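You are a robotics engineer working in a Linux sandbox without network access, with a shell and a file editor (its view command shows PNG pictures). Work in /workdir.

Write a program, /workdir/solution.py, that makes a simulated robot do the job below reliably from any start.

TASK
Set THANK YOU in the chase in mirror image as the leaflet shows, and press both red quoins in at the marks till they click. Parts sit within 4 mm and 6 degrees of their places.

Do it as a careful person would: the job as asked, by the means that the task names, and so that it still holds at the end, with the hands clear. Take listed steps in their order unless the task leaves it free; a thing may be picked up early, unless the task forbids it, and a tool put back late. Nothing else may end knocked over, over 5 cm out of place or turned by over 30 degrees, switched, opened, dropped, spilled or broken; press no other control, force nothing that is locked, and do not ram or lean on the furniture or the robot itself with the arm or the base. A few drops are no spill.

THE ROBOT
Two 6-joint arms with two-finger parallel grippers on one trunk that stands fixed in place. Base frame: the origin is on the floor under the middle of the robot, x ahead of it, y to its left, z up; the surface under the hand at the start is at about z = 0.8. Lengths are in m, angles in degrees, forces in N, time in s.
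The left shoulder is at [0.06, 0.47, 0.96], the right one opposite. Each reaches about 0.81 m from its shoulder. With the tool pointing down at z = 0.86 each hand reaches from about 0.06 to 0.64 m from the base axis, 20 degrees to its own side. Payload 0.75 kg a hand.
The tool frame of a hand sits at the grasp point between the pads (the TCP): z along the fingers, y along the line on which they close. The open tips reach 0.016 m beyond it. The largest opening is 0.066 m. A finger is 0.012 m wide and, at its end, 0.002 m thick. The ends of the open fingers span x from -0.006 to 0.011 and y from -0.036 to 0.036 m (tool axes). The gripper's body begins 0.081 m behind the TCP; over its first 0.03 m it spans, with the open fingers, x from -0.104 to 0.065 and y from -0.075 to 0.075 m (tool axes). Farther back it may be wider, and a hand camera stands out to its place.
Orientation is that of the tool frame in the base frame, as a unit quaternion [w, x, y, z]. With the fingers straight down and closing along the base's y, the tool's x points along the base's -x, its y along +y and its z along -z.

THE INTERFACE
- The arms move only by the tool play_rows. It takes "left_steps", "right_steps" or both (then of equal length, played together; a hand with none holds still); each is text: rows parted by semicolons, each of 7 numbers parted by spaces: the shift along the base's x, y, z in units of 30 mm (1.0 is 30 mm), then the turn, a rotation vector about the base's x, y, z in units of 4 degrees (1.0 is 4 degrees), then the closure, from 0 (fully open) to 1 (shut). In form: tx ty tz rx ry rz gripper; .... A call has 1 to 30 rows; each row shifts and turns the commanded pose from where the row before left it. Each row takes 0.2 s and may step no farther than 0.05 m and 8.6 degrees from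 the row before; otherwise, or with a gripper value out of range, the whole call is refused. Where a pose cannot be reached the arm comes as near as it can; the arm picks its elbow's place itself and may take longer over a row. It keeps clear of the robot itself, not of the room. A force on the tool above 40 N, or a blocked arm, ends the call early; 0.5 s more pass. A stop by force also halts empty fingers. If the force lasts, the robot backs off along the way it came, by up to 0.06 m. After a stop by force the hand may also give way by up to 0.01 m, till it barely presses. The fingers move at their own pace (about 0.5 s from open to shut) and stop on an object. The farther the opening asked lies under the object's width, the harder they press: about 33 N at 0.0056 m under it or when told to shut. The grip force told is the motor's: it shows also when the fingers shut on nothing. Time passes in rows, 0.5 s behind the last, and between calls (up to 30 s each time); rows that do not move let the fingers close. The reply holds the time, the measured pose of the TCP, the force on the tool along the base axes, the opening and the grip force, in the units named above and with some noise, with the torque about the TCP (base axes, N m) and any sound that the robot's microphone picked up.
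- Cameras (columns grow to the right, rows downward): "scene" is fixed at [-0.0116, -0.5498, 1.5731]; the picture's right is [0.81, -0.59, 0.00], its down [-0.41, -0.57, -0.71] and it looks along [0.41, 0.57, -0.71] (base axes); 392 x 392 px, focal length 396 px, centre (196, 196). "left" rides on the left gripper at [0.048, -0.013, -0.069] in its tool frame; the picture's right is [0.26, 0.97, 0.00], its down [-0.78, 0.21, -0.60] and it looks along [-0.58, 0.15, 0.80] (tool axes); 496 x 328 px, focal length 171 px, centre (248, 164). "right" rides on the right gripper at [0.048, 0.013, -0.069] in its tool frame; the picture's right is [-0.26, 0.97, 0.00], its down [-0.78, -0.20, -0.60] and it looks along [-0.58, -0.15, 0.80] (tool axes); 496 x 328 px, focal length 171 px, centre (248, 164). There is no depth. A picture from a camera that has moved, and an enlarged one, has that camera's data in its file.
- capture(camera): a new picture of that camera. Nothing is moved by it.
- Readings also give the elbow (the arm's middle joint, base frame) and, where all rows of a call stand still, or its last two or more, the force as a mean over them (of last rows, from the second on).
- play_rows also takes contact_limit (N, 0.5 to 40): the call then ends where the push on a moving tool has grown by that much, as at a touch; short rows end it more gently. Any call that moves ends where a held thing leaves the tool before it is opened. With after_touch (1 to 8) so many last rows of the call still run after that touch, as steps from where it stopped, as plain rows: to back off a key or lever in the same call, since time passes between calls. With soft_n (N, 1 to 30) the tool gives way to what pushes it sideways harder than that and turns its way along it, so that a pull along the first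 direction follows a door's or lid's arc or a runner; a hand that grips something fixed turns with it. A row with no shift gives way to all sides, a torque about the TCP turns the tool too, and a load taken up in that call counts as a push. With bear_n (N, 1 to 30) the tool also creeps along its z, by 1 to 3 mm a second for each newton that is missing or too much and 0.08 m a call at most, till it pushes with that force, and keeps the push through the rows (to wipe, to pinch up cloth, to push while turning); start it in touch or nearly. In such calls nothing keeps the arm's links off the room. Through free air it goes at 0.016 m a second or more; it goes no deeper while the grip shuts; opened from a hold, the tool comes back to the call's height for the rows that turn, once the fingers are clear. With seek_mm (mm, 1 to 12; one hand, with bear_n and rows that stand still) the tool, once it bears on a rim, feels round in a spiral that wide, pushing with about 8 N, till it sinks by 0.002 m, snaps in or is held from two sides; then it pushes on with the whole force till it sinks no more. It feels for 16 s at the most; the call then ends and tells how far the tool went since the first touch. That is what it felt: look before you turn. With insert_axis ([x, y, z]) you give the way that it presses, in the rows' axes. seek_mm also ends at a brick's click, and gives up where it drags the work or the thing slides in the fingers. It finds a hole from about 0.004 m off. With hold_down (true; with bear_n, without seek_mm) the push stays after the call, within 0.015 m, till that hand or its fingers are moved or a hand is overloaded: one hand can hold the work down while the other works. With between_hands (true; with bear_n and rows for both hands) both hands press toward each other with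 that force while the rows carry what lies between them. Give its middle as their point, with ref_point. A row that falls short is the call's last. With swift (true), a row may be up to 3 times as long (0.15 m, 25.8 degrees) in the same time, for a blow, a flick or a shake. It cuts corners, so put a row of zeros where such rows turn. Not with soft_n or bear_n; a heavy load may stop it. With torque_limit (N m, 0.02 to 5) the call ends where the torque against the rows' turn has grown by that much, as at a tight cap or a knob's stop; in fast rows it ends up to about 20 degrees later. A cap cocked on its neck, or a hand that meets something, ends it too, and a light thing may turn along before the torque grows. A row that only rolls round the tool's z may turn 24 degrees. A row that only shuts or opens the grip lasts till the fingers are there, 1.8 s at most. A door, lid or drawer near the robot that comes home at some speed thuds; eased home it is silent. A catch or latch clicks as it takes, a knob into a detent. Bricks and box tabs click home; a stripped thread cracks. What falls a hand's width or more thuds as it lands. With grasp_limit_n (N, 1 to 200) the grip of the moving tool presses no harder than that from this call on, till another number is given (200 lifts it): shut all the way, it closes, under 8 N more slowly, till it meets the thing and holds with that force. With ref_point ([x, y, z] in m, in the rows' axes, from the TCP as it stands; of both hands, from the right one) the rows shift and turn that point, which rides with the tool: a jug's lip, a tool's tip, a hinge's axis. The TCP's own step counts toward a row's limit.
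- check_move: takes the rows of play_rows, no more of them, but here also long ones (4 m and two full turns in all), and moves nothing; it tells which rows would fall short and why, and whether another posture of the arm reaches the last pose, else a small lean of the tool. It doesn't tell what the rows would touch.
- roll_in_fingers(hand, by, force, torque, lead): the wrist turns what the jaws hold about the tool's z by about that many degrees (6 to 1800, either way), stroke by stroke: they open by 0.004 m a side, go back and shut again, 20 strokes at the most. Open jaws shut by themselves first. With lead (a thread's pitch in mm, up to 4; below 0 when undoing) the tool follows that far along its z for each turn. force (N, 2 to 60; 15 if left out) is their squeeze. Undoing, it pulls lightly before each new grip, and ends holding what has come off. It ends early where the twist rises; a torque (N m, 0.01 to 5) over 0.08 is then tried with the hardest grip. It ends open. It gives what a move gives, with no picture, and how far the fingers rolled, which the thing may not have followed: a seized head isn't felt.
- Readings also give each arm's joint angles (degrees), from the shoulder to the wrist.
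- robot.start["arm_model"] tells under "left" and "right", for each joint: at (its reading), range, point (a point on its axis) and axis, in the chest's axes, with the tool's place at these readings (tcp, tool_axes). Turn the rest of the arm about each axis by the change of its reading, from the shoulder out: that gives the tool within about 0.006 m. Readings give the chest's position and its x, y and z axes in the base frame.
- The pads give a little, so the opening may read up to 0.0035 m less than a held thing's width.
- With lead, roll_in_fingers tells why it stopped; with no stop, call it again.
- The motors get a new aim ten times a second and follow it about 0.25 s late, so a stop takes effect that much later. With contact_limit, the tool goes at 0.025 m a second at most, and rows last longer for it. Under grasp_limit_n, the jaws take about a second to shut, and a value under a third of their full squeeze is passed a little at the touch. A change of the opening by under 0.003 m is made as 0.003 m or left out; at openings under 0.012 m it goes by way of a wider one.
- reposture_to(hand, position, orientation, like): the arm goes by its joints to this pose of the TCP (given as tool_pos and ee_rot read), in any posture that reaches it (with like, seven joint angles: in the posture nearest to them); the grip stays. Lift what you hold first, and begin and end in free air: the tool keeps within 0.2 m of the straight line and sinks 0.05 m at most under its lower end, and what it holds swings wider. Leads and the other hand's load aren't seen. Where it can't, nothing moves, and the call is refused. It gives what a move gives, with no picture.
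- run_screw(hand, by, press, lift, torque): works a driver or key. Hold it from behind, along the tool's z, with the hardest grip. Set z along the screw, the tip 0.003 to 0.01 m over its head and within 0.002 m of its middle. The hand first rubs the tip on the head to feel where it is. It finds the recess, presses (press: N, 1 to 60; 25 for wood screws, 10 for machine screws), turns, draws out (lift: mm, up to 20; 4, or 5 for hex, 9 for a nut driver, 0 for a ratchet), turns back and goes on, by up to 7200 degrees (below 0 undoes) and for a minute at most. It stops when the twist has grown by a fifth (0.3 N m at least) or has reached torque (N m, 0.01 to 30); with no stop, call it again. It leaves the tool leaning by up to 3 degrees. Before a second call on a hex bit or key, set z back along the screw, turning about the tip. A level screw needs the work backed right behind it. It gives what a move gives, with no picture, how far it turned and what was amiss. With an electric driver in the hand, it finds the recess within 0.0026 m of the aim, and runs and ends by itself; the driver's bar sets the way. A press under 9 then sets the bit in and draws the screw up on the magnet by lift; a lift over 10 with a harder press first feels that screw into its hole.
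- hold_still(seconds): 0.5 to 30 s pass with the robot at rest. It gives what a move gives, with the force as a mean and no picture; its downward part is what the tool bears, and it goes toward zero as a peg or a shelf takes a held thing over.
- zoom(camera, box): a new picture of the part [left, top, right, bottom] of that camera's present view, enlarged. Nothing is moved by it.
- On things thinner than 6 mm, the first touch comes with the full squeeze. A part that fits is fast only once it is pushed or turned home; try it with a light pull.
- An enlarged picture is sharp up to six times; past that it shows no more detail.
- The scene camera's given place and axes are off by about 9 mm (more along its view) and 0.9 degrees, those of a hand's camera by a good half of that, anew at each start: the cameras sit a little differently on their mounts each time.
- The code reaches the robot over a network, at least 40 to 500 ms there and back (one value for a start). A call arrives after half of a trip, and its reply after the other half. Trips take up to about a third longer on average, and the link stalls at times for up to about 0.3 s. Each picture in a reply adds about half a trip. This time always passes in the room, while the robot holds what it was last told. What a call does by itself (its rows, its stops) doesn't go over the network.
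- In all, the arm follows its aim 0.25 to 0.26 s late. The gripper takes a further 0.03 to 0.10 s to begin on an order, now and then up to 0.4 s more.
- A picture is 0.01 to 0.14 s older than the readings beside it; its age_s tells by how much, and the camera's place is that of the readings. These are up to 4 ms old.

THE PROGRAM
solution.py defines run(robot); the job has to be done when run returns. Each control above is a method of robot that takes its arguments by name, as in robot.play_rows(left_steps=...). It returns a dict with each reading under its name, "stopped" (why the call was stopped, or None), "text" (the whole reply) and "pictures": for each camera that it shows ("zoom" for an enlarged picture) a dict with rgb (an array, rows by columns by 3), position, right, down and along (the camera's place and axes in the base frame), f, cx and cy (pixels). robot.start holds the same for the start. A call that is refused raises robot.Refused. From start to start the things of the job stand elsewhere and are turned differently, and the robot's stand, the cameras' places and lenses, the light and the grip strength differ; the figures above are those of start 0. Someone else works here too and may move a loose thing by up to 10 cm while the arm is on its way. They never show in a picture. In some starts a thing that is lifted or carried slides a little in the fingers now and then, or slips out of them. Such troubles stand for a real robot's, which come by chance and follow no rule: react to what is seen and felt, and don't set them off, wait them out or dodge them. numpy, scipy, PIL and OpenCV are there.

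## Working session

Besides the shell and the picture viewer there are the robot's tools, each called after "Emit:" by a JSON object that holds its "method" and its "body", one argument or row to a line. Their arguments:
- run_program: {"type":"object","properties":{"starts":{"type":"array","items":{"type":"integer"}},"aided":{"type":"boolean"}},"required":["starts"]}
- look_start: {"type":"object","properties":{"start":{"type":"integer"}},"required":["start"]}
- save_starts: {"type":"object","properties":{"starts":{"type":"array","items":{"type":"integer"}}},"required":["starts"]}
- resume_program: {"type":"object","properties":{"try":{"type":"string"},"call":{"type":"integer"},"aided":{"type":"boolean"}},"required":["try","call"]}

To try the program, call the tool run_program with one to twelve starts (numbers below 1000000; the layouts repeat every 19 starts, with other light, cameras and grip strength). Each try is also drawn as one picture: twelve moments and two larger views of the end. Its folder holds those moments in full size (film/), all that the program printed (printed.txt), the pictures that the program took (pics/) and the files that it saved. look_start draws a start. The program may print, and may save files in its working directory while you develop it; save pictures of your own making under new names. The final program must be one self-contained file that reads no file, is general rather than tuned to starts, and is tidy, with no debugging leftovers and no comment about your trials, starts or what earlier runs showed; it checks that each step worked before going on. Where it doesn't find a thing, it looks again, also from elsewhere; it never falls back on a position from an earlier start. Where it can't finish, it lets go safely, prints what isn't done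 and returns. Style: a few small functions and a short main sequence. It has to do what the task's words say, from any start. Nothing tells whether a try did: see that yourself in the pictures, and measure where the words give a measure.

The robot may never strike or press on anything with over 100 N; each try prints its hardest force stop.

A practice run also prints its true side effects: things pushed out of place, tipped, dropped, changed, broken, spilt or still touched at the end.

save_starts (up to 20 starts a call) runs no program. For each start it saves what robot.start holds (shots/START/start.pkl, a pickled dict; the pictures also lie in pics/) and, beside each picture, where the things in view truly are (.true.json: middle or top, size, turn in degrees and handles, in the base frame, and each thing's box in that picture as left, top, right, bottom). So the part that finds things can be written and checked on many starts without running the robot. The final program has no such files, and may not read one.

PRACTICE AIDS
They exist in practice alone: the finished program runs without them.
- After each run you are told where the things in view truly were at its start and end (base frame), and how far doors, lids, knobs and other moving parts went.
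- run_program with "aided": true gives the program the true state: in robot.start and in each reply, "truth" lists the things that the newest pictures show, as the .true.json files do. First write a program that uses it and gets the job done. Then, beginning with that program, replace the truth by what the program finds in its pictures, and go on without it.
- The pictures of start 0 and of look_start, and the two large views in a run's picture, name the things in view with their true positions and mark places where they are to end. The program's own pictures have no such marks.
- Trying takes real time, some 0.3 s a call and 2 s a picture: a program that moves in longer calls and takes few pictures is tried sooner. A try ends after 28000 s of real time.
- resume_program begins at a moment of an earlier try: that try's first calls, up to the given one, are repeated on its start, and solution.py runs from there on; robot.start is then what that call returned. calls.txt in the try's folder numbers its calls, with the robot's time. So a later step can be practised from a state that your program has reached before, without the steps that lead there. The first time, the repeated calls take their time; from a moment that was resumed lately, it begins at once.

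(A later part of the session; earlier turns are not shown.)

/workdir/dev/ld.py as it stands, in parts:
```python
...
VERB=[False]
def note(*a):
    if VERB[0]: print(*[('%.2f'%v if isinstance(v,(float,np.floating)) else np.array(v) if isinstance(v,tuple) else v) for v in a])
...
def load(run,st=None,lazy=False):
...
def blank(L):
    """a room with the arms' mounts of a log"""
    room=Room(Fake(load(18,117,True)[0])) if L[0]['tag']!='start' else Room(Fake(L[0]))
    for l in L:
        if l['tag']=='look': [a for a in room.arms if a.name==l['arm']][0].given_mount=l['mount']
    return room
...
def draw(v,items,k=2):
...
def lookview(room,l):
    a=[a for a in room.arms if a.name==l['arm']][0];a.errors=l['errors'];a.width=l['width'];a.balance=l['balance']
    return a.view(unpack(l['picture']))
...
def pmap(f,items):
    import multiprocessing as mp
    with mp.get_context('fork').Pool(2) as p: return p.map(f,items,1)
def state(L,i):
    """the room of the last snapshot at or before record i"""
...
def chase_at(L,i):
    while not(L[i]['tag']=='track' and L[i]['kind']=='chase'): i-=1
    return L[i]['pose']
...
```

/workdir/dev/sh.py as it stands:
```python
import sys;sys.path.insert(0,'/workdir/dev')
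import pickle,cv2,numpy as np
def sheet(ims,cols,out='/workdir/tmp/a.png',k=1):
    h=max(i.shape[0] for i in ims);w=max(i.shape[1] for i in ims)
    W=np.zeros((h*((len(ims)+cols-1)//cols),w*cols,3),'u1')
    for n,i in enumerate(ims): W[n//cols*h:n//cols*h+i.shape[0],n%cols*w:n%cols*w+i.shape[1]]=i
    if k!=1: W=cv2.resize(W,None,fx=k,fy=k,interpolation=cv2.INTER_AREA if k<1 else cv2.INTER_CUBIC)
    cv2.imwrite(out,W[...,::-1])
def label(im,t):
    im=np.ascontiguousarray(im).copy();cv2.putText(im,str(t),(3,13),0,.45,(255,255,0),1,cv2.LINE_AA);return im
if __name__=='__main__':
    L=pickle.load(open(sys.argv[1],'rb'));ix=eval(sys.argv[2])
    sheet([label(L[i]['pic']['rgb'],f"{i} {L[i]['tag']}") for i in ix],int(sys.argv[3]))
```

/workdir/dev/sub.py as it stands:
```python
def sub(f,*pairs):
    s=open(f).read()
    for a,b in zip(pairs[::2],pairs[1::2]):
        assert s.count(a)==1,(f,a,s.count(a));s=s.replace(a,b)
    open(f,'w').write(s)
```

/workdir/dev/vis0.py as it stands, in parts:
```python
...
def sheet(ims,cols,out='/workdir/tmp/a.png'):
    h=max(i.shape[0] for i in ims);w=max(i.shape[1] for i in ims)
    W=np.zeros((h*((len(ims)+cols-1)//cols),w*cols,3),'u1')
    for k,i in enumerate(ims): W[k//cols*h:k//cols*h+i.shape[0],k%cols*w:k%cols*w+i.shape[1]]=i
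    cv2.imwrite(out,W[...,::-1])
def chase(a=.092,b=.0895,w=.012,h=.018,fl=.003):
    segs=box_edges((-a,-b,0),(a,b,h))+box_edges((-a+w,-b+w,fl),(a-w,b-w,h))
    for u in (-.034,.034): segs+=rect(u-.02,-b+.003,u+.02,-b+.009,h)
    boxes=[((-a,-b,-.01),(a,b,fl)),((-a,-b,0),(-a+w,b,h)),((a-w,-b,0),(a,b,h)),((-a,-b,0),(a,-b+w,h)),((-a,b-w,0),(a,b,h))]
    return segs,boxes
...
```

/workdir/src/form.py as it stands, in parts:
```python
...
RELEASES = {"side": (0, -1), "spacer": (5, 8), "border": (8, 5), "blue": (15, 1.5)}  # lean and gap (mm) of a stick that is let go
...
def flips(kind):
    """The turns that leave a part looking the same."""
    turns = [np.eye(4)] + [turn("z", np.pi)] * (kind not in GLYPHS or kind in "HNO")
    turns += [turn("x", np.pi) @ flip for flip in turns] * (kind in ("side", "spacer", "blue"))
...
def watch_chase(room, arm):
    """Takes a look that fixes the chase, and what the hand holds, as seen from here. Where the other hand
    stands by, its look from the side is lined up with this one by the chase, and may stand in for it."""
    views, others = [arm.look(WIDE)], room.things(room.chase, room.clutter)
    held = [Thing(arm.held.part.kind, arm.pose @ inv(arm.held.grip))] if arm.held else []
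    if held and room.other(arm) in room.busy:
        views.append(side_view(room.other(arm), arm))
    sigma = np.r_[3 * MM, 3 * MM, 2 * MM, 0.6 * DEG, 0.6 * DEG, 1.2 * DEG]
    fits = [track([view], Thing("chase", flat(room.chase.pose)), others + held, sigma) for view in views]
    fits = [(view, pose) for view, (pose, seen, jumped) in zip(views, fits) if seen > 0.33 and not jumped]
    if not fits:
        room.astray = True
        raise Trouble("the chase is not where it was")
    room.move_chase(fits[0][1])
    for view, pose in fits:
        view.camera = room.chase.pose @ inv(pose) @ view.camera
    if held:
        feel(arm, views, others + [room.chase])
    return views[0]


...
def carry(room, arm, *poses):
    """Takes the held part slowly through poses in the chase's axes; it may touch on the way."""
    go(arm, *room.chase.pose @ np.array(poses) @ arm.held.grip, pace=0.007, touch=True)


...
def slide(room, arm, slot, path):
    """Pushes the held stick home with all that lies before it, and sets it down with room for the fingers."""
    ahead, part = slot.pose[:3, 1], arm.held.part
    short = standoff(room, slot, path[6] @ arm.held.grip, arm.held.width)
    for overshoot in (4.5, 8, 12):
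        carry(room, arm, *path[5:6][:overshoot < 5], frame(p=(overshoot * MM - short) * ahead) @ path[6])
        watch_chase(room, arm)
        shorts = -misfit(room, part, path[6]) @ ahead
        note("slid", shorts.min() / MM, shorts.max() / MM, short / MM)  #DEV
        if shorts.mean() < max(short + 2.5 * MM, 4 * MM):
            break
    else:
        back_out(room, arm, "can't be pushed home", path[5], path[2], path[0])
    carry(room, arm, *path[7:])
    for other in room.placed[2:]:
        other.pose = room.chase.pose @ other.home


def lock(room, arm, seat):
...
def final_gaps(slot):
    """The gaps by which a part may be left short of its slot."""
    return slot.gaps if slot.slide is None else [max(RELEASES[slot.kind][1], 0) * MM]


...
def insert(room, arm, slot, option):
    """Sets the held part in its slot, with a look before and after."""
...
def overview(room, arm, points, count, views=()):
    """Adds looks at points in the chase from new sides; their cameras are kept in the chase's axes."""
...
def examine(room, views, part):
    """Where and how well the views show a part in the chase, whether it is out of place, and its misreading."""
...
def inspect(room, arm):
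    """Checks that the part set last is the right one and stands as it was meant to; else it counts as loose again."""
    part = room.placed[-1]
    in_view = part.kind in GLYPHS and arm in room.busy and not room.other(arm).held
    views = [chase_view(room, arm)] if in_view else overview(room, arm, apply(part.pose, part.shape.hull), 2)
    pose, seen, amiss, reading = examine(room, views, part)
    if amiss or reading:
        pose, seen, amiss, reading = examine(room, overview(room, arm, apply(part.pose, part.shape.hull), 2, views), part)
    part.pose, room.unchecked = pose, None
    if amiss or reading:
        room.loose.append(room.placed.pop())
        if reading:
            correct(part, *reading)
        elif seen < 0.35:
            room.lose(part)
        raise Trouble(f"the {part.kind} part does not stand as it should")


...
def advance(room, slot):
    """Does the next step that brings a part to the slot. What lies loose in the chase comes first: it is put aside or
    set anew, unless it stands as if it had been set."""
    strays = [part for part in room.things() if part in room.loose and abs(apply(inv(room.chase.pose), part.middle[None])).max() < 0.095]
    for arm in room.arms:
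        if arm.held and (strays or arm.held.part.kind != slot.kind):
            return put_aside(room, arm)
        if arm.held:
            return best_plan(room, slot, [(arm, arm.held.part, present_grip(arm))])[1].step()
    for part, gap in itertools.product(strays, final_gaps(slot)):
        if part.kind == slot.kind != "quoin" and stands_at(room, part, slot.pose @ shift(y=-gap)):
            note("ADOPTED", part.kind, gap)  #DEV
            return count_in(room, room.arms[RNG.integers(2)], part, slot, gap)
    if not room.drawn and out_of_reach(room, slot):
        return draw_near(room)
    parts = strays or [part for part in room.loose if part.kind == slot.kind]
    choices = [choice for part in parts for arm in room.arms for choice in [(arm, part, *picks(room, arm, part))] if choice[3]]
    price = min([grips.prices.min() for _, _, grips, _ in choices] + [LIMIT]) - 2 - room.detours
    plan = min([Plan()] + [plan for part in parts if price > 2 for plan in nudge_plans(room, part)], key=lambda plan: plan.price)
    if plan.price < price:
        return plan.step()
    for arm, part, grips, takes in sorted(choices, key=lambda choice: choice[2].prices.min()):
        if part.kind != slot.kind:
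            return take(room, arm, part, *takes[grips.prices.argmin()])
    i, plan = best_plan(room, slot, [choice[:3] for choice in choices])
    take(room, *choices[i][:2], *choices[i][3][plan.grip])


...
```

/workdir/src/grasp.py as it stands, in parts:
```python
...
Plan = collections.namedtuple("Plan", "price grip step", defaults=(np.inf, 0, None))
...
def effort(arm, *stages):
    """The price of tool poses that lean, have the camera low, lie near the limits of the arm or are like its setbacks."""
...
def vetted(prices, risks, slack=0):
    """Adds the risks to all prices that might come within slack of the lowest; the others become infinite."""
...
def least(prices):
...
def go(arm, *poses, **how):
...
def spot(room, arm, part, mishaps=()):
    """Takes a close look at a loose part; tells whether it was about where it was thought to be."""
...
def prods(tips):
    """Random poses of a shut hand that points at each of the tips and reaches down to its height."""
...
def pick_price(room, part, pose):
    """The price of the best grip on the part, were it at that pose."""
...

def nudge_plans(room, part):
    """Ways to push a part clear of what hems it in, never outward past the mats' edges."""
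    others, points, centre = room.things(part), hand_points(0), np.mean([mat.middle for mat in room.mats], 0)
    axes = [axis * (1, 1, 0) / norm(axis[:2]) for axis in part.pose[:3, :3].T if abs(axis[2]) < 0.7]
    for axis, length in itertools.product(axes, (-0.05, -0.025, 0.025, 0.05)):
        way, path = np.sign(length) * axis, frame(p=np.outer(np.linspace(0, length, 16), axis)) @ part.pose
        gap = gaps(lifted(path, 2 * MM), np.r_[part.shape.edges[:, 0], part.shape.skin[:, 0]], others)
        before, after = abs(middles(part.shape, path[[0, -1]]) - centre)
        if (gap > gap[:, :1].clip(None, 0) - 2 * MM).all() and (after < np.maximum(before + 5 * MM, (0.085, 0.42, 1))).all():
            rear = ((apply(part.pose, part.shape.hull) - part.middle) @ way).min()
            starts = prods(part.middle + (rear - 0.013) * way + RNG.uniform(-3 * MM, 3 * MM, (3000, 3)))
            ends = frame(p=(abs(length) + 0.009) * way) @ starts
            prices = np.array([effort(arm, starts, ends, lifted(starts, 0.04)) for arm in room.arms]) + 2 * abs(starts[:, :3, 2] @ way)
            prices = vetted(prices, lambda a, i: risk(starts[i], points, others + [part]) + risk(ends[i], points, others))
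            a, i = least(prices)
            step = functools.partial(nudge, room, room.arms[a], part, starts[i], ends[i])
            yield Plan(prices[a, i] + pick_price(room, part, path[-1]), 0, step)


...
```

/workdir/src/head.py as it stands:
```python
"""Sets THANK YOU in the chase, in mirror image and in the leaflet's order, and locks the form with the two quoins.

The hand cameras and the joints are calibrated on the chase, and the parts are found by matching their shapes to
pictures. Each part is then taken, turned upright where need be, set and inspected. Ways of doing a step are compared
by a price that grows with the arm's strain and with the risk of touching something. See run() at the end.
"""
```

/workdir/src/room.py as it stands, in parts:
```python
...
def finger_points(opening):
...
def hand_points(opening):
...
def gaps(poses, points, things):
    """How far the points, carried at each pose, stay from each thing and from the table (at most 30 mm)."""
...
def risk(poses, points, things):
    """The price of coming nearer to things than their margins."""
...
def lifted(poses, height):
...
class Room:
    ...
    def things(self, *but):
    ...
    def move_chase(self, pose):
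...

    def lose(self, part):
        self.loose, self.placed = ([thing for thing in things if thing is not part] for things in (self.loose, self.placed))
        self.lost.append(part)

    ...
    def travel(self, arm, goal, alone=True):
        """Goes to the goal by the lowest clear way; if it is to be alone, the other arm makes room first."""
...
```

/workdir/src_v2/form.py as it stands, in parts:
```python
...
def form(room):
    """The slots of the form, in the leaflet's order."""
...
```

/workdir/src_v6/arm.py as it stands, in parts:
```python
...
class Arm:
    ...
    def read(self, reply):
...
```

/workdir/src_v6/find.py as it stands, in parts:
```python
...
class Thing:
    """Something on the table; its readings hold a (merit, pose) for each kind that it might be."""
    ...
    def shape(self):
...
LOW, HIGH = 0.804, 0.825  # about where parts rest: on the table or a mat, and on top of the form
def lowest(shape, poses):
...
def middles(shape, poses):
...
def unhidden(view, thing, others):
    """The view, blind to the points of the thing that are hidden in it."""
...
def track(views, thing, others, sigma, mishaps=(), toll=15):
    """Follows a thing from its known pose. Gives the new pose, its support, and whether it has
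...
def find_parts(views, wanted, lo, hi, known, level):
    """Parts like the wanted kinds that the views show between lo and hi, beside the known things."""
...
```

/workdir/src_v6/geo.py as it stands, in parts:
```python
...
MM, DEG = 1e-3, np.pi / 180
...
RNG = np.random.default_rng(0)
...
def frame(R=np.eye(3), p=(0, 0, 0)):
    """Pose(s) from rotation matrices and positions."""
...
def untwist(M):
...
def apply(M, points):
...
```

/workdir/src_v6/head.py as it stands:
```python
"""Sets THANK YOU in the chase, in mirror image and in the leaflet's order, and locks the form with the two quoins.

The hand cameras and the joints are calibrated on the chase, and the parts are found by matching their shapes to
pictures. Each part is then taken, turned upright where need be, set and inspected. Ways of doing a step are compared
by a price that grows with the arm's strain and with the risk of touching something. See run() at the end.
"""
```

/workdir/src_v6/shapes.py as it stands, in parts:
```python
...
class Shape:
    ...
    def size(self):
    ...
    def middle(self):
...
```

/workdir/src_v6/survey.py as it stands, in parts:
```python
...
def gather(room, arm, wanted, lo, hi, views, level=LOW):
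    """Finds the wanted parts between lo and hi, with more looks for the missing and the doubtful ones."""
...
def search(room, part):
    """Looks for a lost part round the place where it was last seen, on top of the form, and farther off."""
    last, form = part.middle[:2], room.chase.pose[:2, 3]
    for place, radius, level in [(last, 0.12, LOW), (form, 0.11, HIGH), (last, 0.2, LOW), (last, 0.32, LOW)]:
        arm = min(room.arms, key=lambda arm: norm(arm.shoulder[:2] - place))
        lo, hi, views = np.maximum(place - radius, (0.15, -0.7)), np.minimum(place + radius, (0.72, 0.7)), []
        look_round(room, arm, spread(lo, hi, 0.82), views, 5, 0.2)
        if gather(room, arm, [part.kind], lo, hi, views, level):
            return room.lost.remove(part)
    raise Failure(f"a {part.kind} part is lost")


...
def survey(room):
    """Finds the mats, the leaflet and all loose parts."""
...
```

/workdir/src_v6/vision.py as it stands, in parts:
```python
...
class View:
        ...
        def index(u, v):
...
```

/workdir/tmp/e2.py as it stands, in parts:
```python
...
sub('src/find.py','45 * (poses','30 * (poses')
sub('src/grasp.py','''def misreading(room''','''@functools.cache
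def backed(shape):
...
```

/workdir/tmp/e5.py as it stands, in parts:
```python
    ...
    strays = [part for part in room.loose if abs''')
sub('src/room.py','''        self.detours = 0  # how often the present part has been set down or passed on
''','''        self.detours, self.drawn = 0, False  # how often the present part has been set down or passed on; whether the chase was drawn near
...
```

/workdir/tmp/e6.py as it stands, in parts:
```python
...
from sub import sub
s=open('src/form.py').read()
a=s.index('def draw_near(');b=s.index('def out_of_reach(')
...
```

```bash
cd /workdir && python3 - <<'E'
import sys;sys.path.insert(0,'dev')
from sub import sub
s=open('src/grasp.py').read()
a=s.index('def nudge_plans');s=s[:a]+'''def push_plan(room, part, way, length, rise=0):
    """The best way to push a part so far with the shut fingers, whose tips pass about that high above its middle."""
    others, points, scatter = room.things(part), hand_points(0), RNG.uniform(-3 * MM, 3 * MM, (3000, 3))
    rear = ((apply(part.pose, part.shape.hull) - part.middle) @ way).min()
    starts = prods(part.middle + (rear - 0.013) * way + (0, 0, rise) + scatter)
    ends = frame(p=(length + 0.009) * way) @ starts
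    prices = np.array([effort(arm, starts, ends, lifted(starts, 0.04)) for arm in room.arms])
    prices += 2 * abs(starts[:, :3, 2] @ way) + 100 * scatter[:, 2]
    prices = vetted(prices, lambda a, i: risk(starts[i], points, others + [part]) + risk(ends[i], points, others))
    a, i = least(prices)
    return Plan(prices[a, i], 0, functools.partial(nudge, room, room.arms[a], part, starts[i], ends[i]))


def nudge_plans(room, part):
    """Ways to push a part clear of what hems it in, never outward past the mats' edges."""
    axes = [axis * (1, 1, 0) / norm(axis[:2]) for axis in part.pose[:3, :3].T if abs(axis[2]) < 0.7]
    for axis, length in itertools.product(axes, (-0.05, -0.025, 0.025, 0.05)):
        path = frame(p=np.outer(np.linspace(0, length, 16), axis)) @ part.pose
        gap = gaps(lifted(path, 2 * MM), np.r_[part.shape.edges[:, 0], part.shape.skin[:, 0]], room.things(part))
        before, after = abs(middles(part.shape, path[[0, -1]]) - np.mean([mat.middle for mat in room.mats], 0))
        if (gap > gap[:, :1].clip(None, 0) - 2 * MM).all() and (after < np.maximum(before + 5 * MM, (0.085, 0.42, 1))).all():
            plan = push_plan(room, part, np.sign(length) * axis, abs(length))
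            yield plan._replace(price=plan.price + pick_price(room, part, path[-1]))


def nudge(room, arm, part, start, end):
    """Pushes a part with the shut fingers, unless a close look shows it to lie otherwise; then it counts as lost."""
    before, arm.opening = part.middle, 0
    room.detours += 1
    room.travel(arm, lifted(start, 0.04))
    if spot(room, arm, part):
        back = 0.8 * end + 0.2 * start
        path = np.array([lifted(start, 0.01), start, end, back, lifted(back, 0.04)])
        room.astray = True
        room.lose(part)
        go(arm, *frame(p=part.middle - before) @ path, pace=0.007, touch=True)
        note("nudged", part.kind, (end - start)[:3, 3])  #DEV
'''
open('src/grasp.py','w').write(s)
sub('src/room.py','''    def lose(self, part):''','''    def close_up(self):
        """Notes that all the lines have been pushed home."""
        for part in self.placed[2:]:
            part.pose = self.chase.pose @ part.home

    def lose(self, part):''')
sub('src/form.py','''    for other in room.placed[2:]:
        other.pose = room.chase.pose @ other.home

''','''    room.close_up()


def shove_plan(room, slot, part):
    """A way to push a stick that stands or leans behind its slot home without taking it up."""
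    pose = inv(room.chase.pose @ slot.pose) @ part.pose
    places, upright = apply(pose, part.shape.hull), (pose @ flips(part.kind))[:, 2, 2].max() > 0.5
    if not (slot.slide and part.kind == slot.kind and upright and (abs(places).max(0) < (0.075, 0.09, 0.03)).all()):
        return Plan()
    plan = push_plan(room, part, room.chase.pose[:3, 1], 3 * MM - part.shape.size[1] / 2 - places[:, 1].min(), 4 * MM)

    def shove():
        plan.step()
        if part in room.lost:
            room.close_up()

    return plan._replace(step=shove)

''',
'''    """Takes the held part slowly through poses in the chase's axes; it may touch on the way."""
    go(arm, *room.chase.pose @ np.array(poses) @ arm.held.grip, pace=0.007, touch=True)
''','''    """Takes the held part slowly through poses in the chase's axes; it may touch on the way. Where the
    fingertips reach below the part, it goes so much higher, lest they drag the chase along."""
    poses = room.chase.pose @ np.array(poses)
    tools = poses @ arm.held.grip
    overhangs = lowest(arm.held.part.shape, poses) - apply(tools, finger_points(arm.width))[..., 2].min(1)
    note("overhang", overhangs.max() / MM) if overhangs.max() > 0 else 0  #DEV
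    go(arm, *frame(p=np.outer(overhangs.clip(0), (0, 0, 1))) @ tools, pace=0.007, touch=True)
''',
'''    sigma = np.r_[3 * MM, 3 * MM, 2 * MM, 0.6 * DEG, 0.6 * DEG, 1.2 * DEG]
''','''    sigma = np.r_[3 * MM, 3 * MM, 2 * MM, 0.6 * DEG, 0.6 * DEG, 1.2 * DEG]
    sigma[2:5] *= 1 + min(len(arm.setbacks), 2)  # far out, the arm's own errors can make the chase seem sunk or tilted
''',
'''    if amiss or reading:
        pose, seen, amiss, reading = examine(room, overview(room, arm, apply(part.pose, part.shape.hull), 2, views), part)
''','''    for hand in (arm, room.other(arm)):
        if (amiss or reading) and not hand.held:
            views = overview(room, hand, apply(part.pose, part.shape.hull), 2, views)
            pose, seen, amiss, reading = examine(room, views, part)
''',
'''    return slot.gaps if slot.slide is None else [max(RELEASES[slot.kind][1], 0) * MM]
''','''    return slot.gaps if slot.slide is None else [max(RELEASES[slot.kind][1], 0) * MM, 0]
''',
'''    plan = min([Plan()] + [plan for part in parts if price > 2 for plan in nudge_plans(room, part)], key=lambda plan: plan.price)
''','''    pushes = [plan for part in parts if price > 2 for plan in [shove_plan(room, slot, part), *nudge_plans(room, part)]]
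    plan = min(pushes + [Plan()], key=lambda plan: plan.price)
''')
sub('src/survey.py','''        if gather(room, arm, [part.kind], lo, hi, views, level):''','''        for other in room.placed[2:][-7:] * int(norm(last - form) < 0.1 and radius == 0.12):  # it may have pushed these aside
            sigma = np.array([1, 3, 0.2, 0.1, 0.1, 1.5]) * MM * other.shape.lever
            pose, seen, _ = track(views, other, room.things(other, room.clutter), sigma)
            other.pose = pose if seen > 0.4 else other.pose
        if gather(room, arm, [part.kind], lo, hi, views, level):''')
E
cat > dev/t_44.py <<'E'
from ld import *
VERB[0]=False
L=load(44,327,lazy=True);room=blank(L)
def a(i):
    t=L[i-1] if L[i-1]['tag']=='track' else L[i];j=i
    while L[j]['tag']!='look': j-=1
    t=L[j+1];v=lookview(room,L[j]);out=[]
    for k in (1,2,3):
        s=np.r_[3*MM,3*MM,2*MM,.6*DEG,.6*DEG,1.2*DEG];s[2:5]*=k
        pose,seen,jump=track([v],Thing('chase',t['before']),[Thing(*o) for o in t['others']],s);out.append((str((untwist(inv(t['before'])@pose)/np.repeat([MM,DEG],3)).round(1)).replace('0 ',' '),round(float(seen),2),int(jump)))
    return i,out[1:]
for r in pmap(a,[823,833,843,863,893,941,712,737]): print(*r)
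L=load(44,335,lazy=True);room=state(L,455);room.move_chase(chase_at(L,450));VERB[0]=True
views=[lookview(room,L[i]) for i in range(454,465) if L[i]['tag']=='look'];print(len(views))
room.loose=[p for p in room.loose if p.kind!='H']
for other in room.placed[2:]:
    sigma = np.array([1, 3, 0.2, 0.1, 0.1, 1.5]) * MM * other.shape.lever
    other.pose=track(views, other, room.things(other, room.clutter), sigma)[0]
c=room.chase.pose[:2,3];f=find_parts(views,['H'],c-.12,c+.12,[t for t in room.things() if t.kind not in('mat','clutter')],LOW)
print([(t.kind,t.middle*1e3,t.readings['H'][0]) for t in f])
E
cd dev; python3 t_44.py; python3 t_nu.py
```

```text
823 [('[ 0.4 -0.1 -5.5 -1.1 -1.0 -0.10]', 0.5, 0), ('[ 0.4 -0.1 -6.3 -1.4 -1.0 -0.20]', 0.5, 0)]
833 [('[-0.0 -0.1 -3.3 -0.4 -0.5 -0.20]', 0.48, 0), ('[-0.0 -0.4 -6.1 -1.1 -1.0 -0.20]', 0.5, 0)]
843 [('[ 0.5  0.1 -1.6 -0.3  0.1 -0.20]', 0.53, 0), ('[ 0.4 -0.6 -6.6 -1.8 -0.4 -0.10]', 0.52, 0)]
863 [('[ 0.7 -0.9 -6.7 -1.5 -2.6 -0.20]', 0.52, 1), ('[ 0.2 -0.8 -5.6 -1.3 -1.2 -0.20]', 0.51, 0)]
893 [('[ 0.1 -0.1 -1.5 -0.5  0.2 -0.40]', 0.51, 0), ('[ 0.2 -0.7 -5.9 -2.0 -0.7 -0.30]', 0.5, 0)]
941 [('[-2.5 -2.0 -6.7 -0.9  0.4 -0.00]', 0.51, 0), ('[-2.2 -1.6 -6.2 -1.5  0.3  0.00]', 0.51, 0)]
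712 [('[-0.2  0.3 -0.6  0.0 -0.6 -0.10]', 0.55, 0), ('[-0.2  0.3 -0.6  0.0 -0.6 -0.10]', 0.55, 0)]
737 [('[ 0.3  0.3 -0.1 -0.1 -0.2  0.00]', 0.6, 0), ('[ 0.3  0.3 -0.1 -0.1 -0.2  0.00]', 0.6, 0)]
5
track border [ 0.90  0.70  0.10  0.20  0.10 -0.40] 0.44 gain [ 11.00] 
track spacer [ 0.10  7.90 -0.40  0.30  0.30  6.30] 0.55 gain [ 27.00] JUMP1
track T [ 0.20  3.60 -0.00  0.10  0.00 -0.40] 0.53 gain [ 5.00] 
[('H', array([534.23, -12.58, 818.62]), np.float64(194.7094434789458))]
249 side [ 0.39 -0.08  0.81] 12.0 [(1.0, 'right', '[59.00 -0.38]'), (7.6, 'right', '[34.00 -0.22]'), (8.8, 'right', '[-34.00   0.22]')] 2
240 spacer [ 0.54 -0.30  0.82] 4.704208834958064 [(1.3, 'right', '[-59.00   0.15]'), (1.9, 'right', '[-34.00   0.09]'), (3.2, 'right', '[34.00 -0.09]'), (1.0, 'right', '[59.00 -0.15]'), (3.3, 'right', '[ -0.15 -59.00]'), (3.6, 'right', '[ -0.08 -34.00]')] 1
235 spacer [ 0.64 -0.22  0.81] 3.2917156428647143 [(3.8, 'right', '[ -1.39 -58.98]'), (3.5, 'right', '[ -0.80 -33.99]'), (3.2, 'right', '[  0.80  33.99]'), (3.2, 'right', '[  1.39  58.98]')] 1
```

```bash
cd /workdir/dev && python3 - <<'E'
from ld import *
L=load(44,327,lazy=True);room=blank(L);ims=[]
for i in (823,863,941):
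    while L[i]['tag']!='look': i-=1
    t=L[i+1];v=lookview(room,L[i]);v.rgb=np.uint8(255*(v.rgb/255)**.7)
    print([(round(float(f[1])),round(float(f[2]),2),(untwist(inv(t['before'])@f[0])/np.repeat([MM,DEG],3)).round(1)) for f in t['fits']])
    for f,c in zip(t['fits'],[(0,255,0),(255,0,255)]):
        th=Thing('chase',f[0]);sh=copy.copy(th.shape);sh.edges=sh.edges[unhidden(v,th,[Thing(*o) for o in t['others']]).edges]
        ims.append(label(draw(v,[(sh,f[0],c)],1.6)[:380],str(i)))
sheet(ims,2)
E
```

```text
[(8, 0.49, array([ 0.60,  0.50, -0.60, -0.10, -0.10, -0.40])), (28, 0.5, array([ 1.30, -0.50, -6.30, -3.10, -1.60, -0.40]))]
[(9, 0.53, array([ 0.10, -0.20, -0.20, -0.00, -0.10, -0.30])), (29, 0.51, array([-2.30, -1.20, -6.80, -2.40,  0.90, -0.10]))]
[(50, 0.43, array([-0.80, -1.00, -4.10, -0.20, -0.10, -0.00])), (67, 0.52, array([-6.40, -3.60, -7.60, -1.00,  4.50,  0.20]))]
```

View /workdir/tmp/a.png

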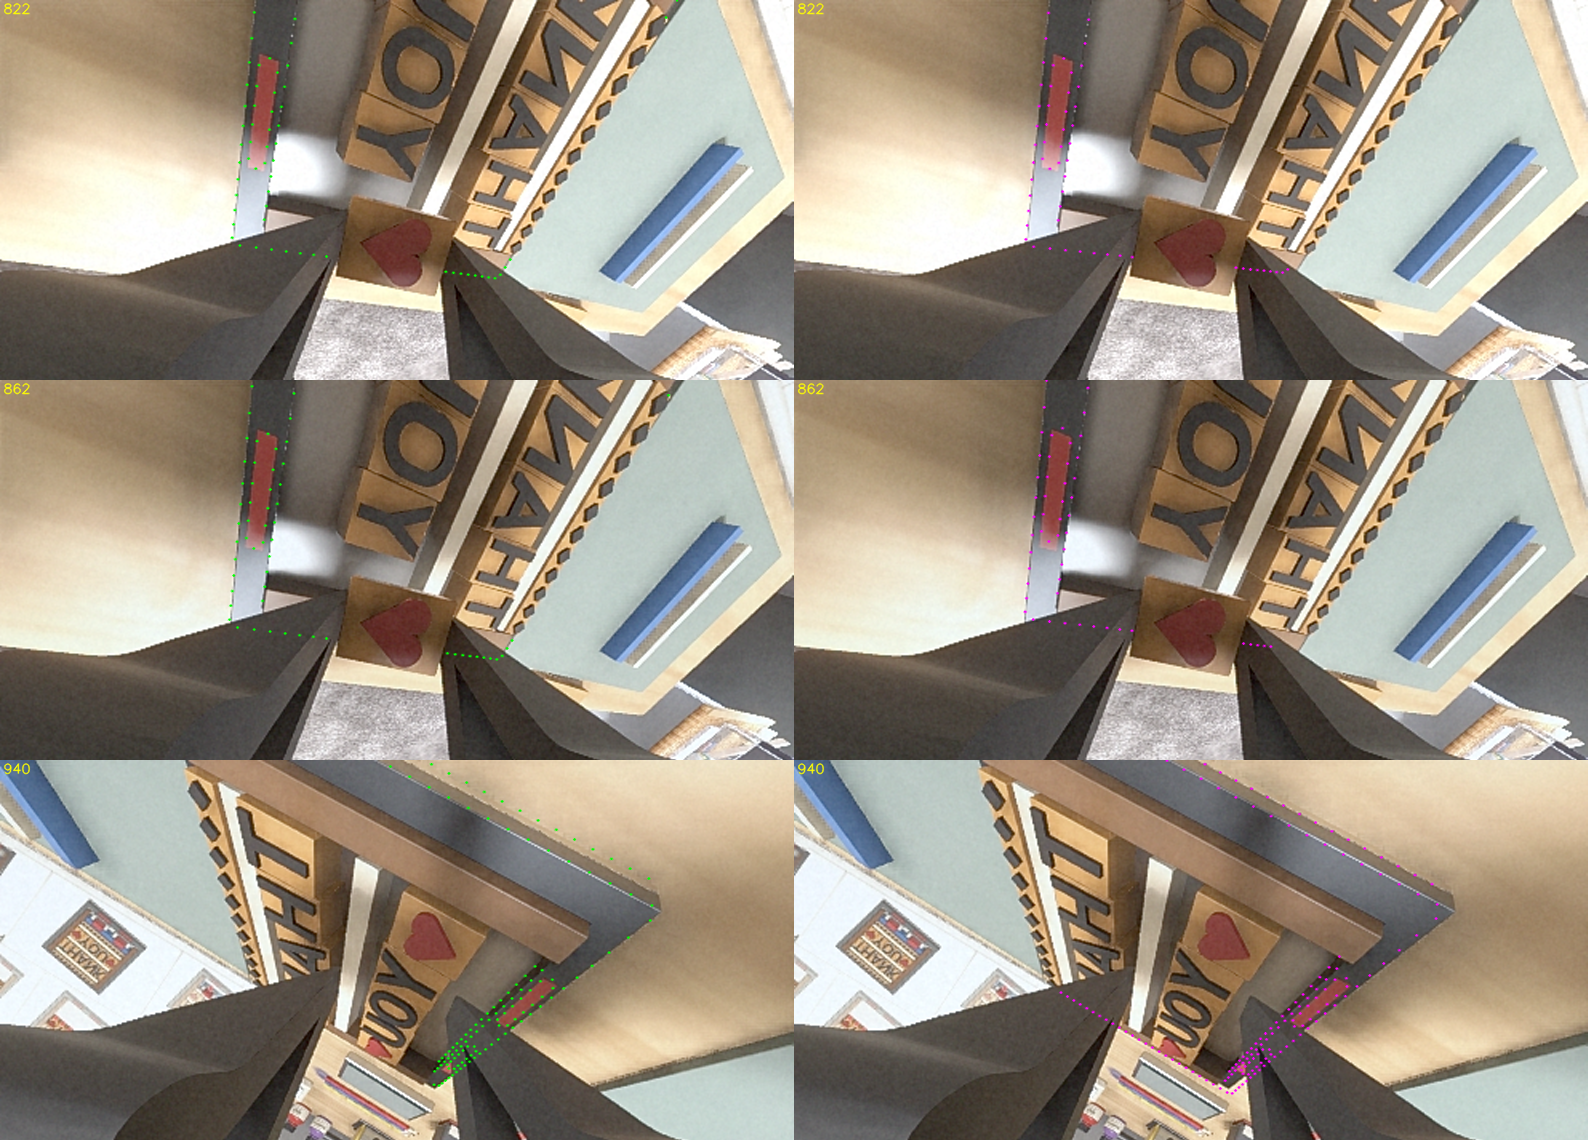

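```bash
cd /workdir && ls && wc -l src/*.py && cat mk.sh final.sh && cp tmp/final_v1.py solution.py && diff -r src_v6 src | head -300
```

```text
dev
final.sh
mk.sh
mont.py
nt.sh
pics
runs
shots
show.py
solution.py
src
src_v1
src_v2
src_v3
src_v4
src_v5
src_v6
st.sh
start0
tmp
   171 src/arm.py
   140 src/calib.py
   218 src/find.py
   503 src/form.py
    55 src/geo.py
   337 src/grasp.py
     6 src/head.py
    41 src/main.py
   171 src/room.py
   179 src/shapes.py
   147 src/survey.py
   173 src/vision.py
  2141 total
#!/bin/bash
# mk.sh main.py : dev build (src modules + dev/devlog.py + the given main) -> solution.py
cd /workdir; M="geo shapes vision find arm room calib survey grasp form"
(cat src/geo.py dev/devlog.py; for f in $M; do [ $f != geo ] && [ -f src/$f.py ] && cat src/$f.py; done; cat "$@") | grep -v '#DEVIMPORT' > solution.py; python3 -c "import solution"
#!/bin/bash
# final.sh : tidy build -> solution.py
cd /workdir
(cat src/head.py; for f in geo shapes vision find arm room calib survey grasp form main; do cat src/$f.py; done) | grep -v '#DEV' > solution.py
python3 -c "import solution" && wc solution.py
diff -r src_v6/form.py src/form.py
198a199
>     sigma[2:5] *= 1 + min(len(arm.setbacks), 2)  # far out, the arm's own errors can make the chase seem sunk or tilted
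218,219c219,225
<     """Takes the held part slowly through poses in the chase's axes; it may touch on the way."""
<     go(arm, *room.chase.pose @ np.array(poses) @ arm.held.grip, pace=0.007, touch=True)
---
>     """Takes the held part slowly through poses in the chase's axes; it may touch on the way. Where the
>     fingertips reach below the part, it goes so much higher, lest they drag the chase along."""
>     poses = room.chase.pose @ np.array(poses)
>     tools = poses @ arm.held.grip
>     overhangs = lowest(arm.held.part.shape, poses) - apply(tools, finger_points(arm.width))[..., 2].min(1)
>     note("overhang", overhangs.max() / MM) if overhangs.max() > 0 else 0  #DEV
>     go(arm, *frame(p=np.outer(overhangs.clip(0), (0, 0, 1))) @ tools, pace=0.007, touch=True)
244,245c250,266
<     for other in room.placed[2:]:
<         other.pose = room.chase.pose @ other.home
---
>     room.close_up()
> 
> 
> def shove_plan(room, slot, part):
>     """A way to push a stick that stands or leans behind its slot home without taking it up."""
>     pose = inv(room.chase.pose @ slot.pose) @ part.pose
>     places, upright = apply(pose, part.shape.hull), (pose @ flips(part.kind))[:, 2, 2].max() > 0.5
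>     if not (slot.slide and part.kind == slot.kind and upright and (abs(places).max(0) < (0.075, 0.09, 0.03)).all()):
>         return Plan()
>     plan = push_plan(room, part, room.chase.pose[:3, 1], 3 * MM - part.shape.size[1] / 2 - places[:, 1].min(), 4 * MM)
> 
>     def shove():
>         plan.step()
>         if part in room.lost:
>             room.close_up()
> 
>     return plan._replace(step=shove)
270a292,308
> def count_in(room, arm, part, slot, gap):
>     """Counts the part as set, by the gap short of its slot; the arm is to inspect it."""
>     part.home, part.gap, part.pose = slot.pose, gap, room.chase.pose @ slot.pose @ shift(y=-gap)
>     room.loose.remove(part)
>     room.placed.append(part)
>     room.unchecked = slot.kind != "quoin" and arm
> 
> 
> def final_gaps(slot):
>     """The gaps by which a part may be left short of its slot."""
>     return slot.gaps if slot.slide is None else [max(RELEASES[slot.kind][1], 0) * MM, 0]
> 
> 
> def stands_at(room, part, goal):
>     return any((abs(misfit(room, part, goal @ flip)) < np.array([5, 5, 3]) * MM).all() for flip in flips(part.kind))
> 
> 
295,299c333
<     part.home, part.gap = slot.pose, option[1] if slot.slide is None else max(RELEASES[slot.kind][1], 0) * MM
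<     part.pose = room.chase.pose @ slot.pose @ shift(y=-part.gap)
<     room.loose.remove(part)
<     room.placed.append(part)
<     room.unchecked = slot.kind != "quoin" and arm
---
>     count_in(room, arm, part, slot, option[1] if slot.slide is None else final_gaps(slot)[0])
340c374
<     in_view = part.kind in GLYPHS and not room.other(arm).held
---
>     in_view = part.kind in GLYPHS and arm in room.busy and not room.other(arm).held
343,344c377,380
<     if amiss or reading:
<         pose, seen, amiss, reading = examine(room, overview(room, arm, apply(part.pose, part.shape.hull), 2, views), part)
---
>     for hand in (arm, room.other(arm)):
>         if (amiss or reading) and not hand.held:
>             views = overview(room, hand, apply(part.pose, part.shape.hull), 2, views)
>             pose, seen, amiss, reading = examine(room, views, part)
381c417,418
<     """Does the next step that brings a part to the slot. What lies loose in the chase comes first, if only to be put aside."""
---
>     """Does the next step that brings a part to the slot. What lies loose in the chase comes first: it is put aside or
>     set anew, unless it stands as if it had been set."""
387a425,428
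>     for part, gap in itertools.product(strays, final_gaps(slot)):
>         if part.kind == slot.kind != "quoin" and stands_at(room, part, slot.pose @ shift(y=-gap)):
>             note("ADOPTED", part.kind, gap)  #DEV
>             return count_in(room, room.arms[RNG.integers(2)], part, slot, gap)
393c434,435
<     plan = min([Plan()] + [plan for part in parts if price > 2 for plan in nudge_plans(room, part)], key=lambda plan: plan.price)
---
>     pushes = [plan for part in parts if price > 2 for plan in [shove_plan(room, slot, part), *nudge_plans(room, part)]]
>     plan = min(pushes + [Plan()], key=lambda plan: plan.price)
403c445
< def recover(room):
---
> def recover(room, trouble):
404a447,448
>     print(f"Trying again: {trouble}.")
>     note("TROUBLE", trouble if isinstance(trouble, Trouble) else traceback.format_exc())  #DEV
436,438c480,481
<         except Trouble as trouble:
<             note("TROUBLE", trouble)  #DEV
<             recover(room)
---
>         except TROUBLES as trouble:
>             recover(room, trouble)
diff -r src_v6/grasp.py src/grasp.py
115c115,116
<     air = frame(Rotation.random(5000, RNG).as_matrix(), RNG.uniform((max(edge - 0.12, 0.26), -0.08, 0.94), (edge + 0.08, 0.08, 1.0), (5000, 3)))
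---
>     lo, hi = (max(edge - 0.12, 0.26), -0.08, 0.94), (edge + 0.08, 0.08, 1.0)
>     air = frame(Rotation.random(5000, RNG).as_matrix(), RNG.uniform(lo, hi, (5000, 3)))
299a301,313
> def push_plan(room, part, way, length, rise=0):
>     """The best way to push a part so far with the shut fingers, whose tips pass about that high above its middle."""
>     others, points, scatter = room.things(part), hand_points(0), RNG.uniform(-3 * MM, 3 * MM, (3000, 3))
>     rear = ((apply(part.pose, part.shape.hull) - part.middle) @ way).min()
>     starts = prods(part.middle + (rear - 0.013) * way + (0, 0, rise) + scatter)
>     ends = frame(p=(length + 0.009) * way) @ starts
>     prices = np.array([effort(arm, starts, ends, lifted(starts, 0.04)) for arm in room.arms])
>     prices += 2 * abs(starts[:, :3, 2] @ way) + 100 * scatter[:, 2]
>     prices = vetted(prices, lambda a, i: risk(starts[i], points, others + [part]) + risk(ends[i], points, others))
>     a, i = least(prices)
>     return Plan(prices[a, i], 0, functools.partial(nudge, room, room.arms[a], part, starts[i], ends[i]))
> 
> 
302d315
<     others, points, centre = room.things(part), hand_points(0), np.mean([mat.middle for mat in room.mats], 0)
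305,316c318,323
<         way, path = np.sign(length) * axis, frame(p=np.outer(np.linspace(0, length, 6), axis)) @ part.pose
<         gap = clearance(lifted(path, 2 * MM), part.shape.edges[:, 0], others)
<         before, after = abs(middles(part.shape, path[[0, -1]]) - centre)
<         if gap.min() > min(gap[0], 0) - 2 * MM and (after < np.maximum(before + 5 * MM, (0.085, 0.42, 1))).all():
<             rear = ((apply(part.pose, part.shape.hull) - part.middle) @ way).min()
<             starts = prods(part.middle + (rear - 0.013) * way + RNG.uniform(-3 * MM, 3 * MM, (3000, 3)))
<             ends = frame(p=(abs(length) + 0.009) * way) @ starts
<             prices = np.array([effort(arm, starts, ends, lifted(starts, 0.04)) for arm in room.arms]) + 2 * abs(starts[:, :3, 2] @ way)
<             prices = vetted(prices, lambda a, i: risk(starts[i], points, others + [part]) + risk(ends[i], points, others))
<             a, i = least(prices)
<             step = functools.partial(nudge, room, room.arms[a], part, starts[i], ends[i])
<             yield Plan(prices[a, i] + pick_price(room, part, path[-1]), 0, step)
---
>         path = frame(p=np.outer(np.linspace(0, length, 16), axis)) @ part.pose
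>         gap = gaps(lifted(path, 2 * MM), np.r_[part.shape.edges[:, 0], part.shape.skin[:, 0]], room.things(part))
>         before, after = abs(middles(part.shape, path[[0, -1]]) - np.mean([mat.middle for mat in room.mats], 0))
>         if (gap > gap[:, :1].clip(None, 0) - 2 * MM).all() and (after < np.maximum(before + 5 * MM, (0.085, 0.42, 1))).all():
>             plan = push_plan(room, part, np.sign(length) * axis, abs(length))
>             yield plan._replace(price=plan.price + pick_price(room, part, path[-1]))
320c327
<     """Pushes a part with the shut fingers; it has to be found anew afterward."""
---
>     """Pushes a part with the shut fingers, unless a close look shows it to lie otherwise; then it counts as lost."""
327c334
<         go(arm, *frame(p=part.middle - before) @ path, pace=0.007, touch=True)
---
>         room.astray = True
328a336
>         go(arm, *frame(p=part.middle - before) @ path, pace=0.007, touch=True)
diff -r src_v6/main.py src/main.py
11,13c11,12
<         except Trouble as trouble:
<             note("TROUBLE", trouble)  #DEV
<             recover(room)
---
>         except TROUBLES as trouble:
>             recover(room, trouble)
35c34,35
<     except (Failure, robot.Refused) as failure:
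---
>     except Exception as failure:  # whatever has ended the job, the hands have to let go
>         note(traceback.format_exc())  #DEV
37d36
<     except Exception as e: note(traceback.format_exc());print('error',e)  #DEV
40c39
<     except (Failure, robot.Refused) as failure:
---
>     except Exception as failure:
diff -r src_v6/room.py src/room.py
13a14,16
> TROUBLES = (Trouble, ValueError, IndexError, cv2.error)  # the latter arise where a picture or a plan turns out empty
> 
> 
105a109,113
> 
>     def close_up(self):
>         """Notes that all the lines have been pushed home."""
>         for part in self.placed[2:]:
>             part.pose = self.chase.pose @ part.home
diff -r src_v6/survey.py src/survey.py
99a100,103
>         for other in room.placed[2:][-7:] * int(norm(last - form) < 0.1 and radius == 0.12):  # it may have pushed these aside
>             sigma = np.array([1, 3, 0.2, 0.1, 0.1, 1.5]) * MM * other.shape.lever
>             pose, seen, _ = track(views, other, room.things(other, room.clutter), sigma)
>             other.pose = pose if seen > 0.4 else other.pose
```

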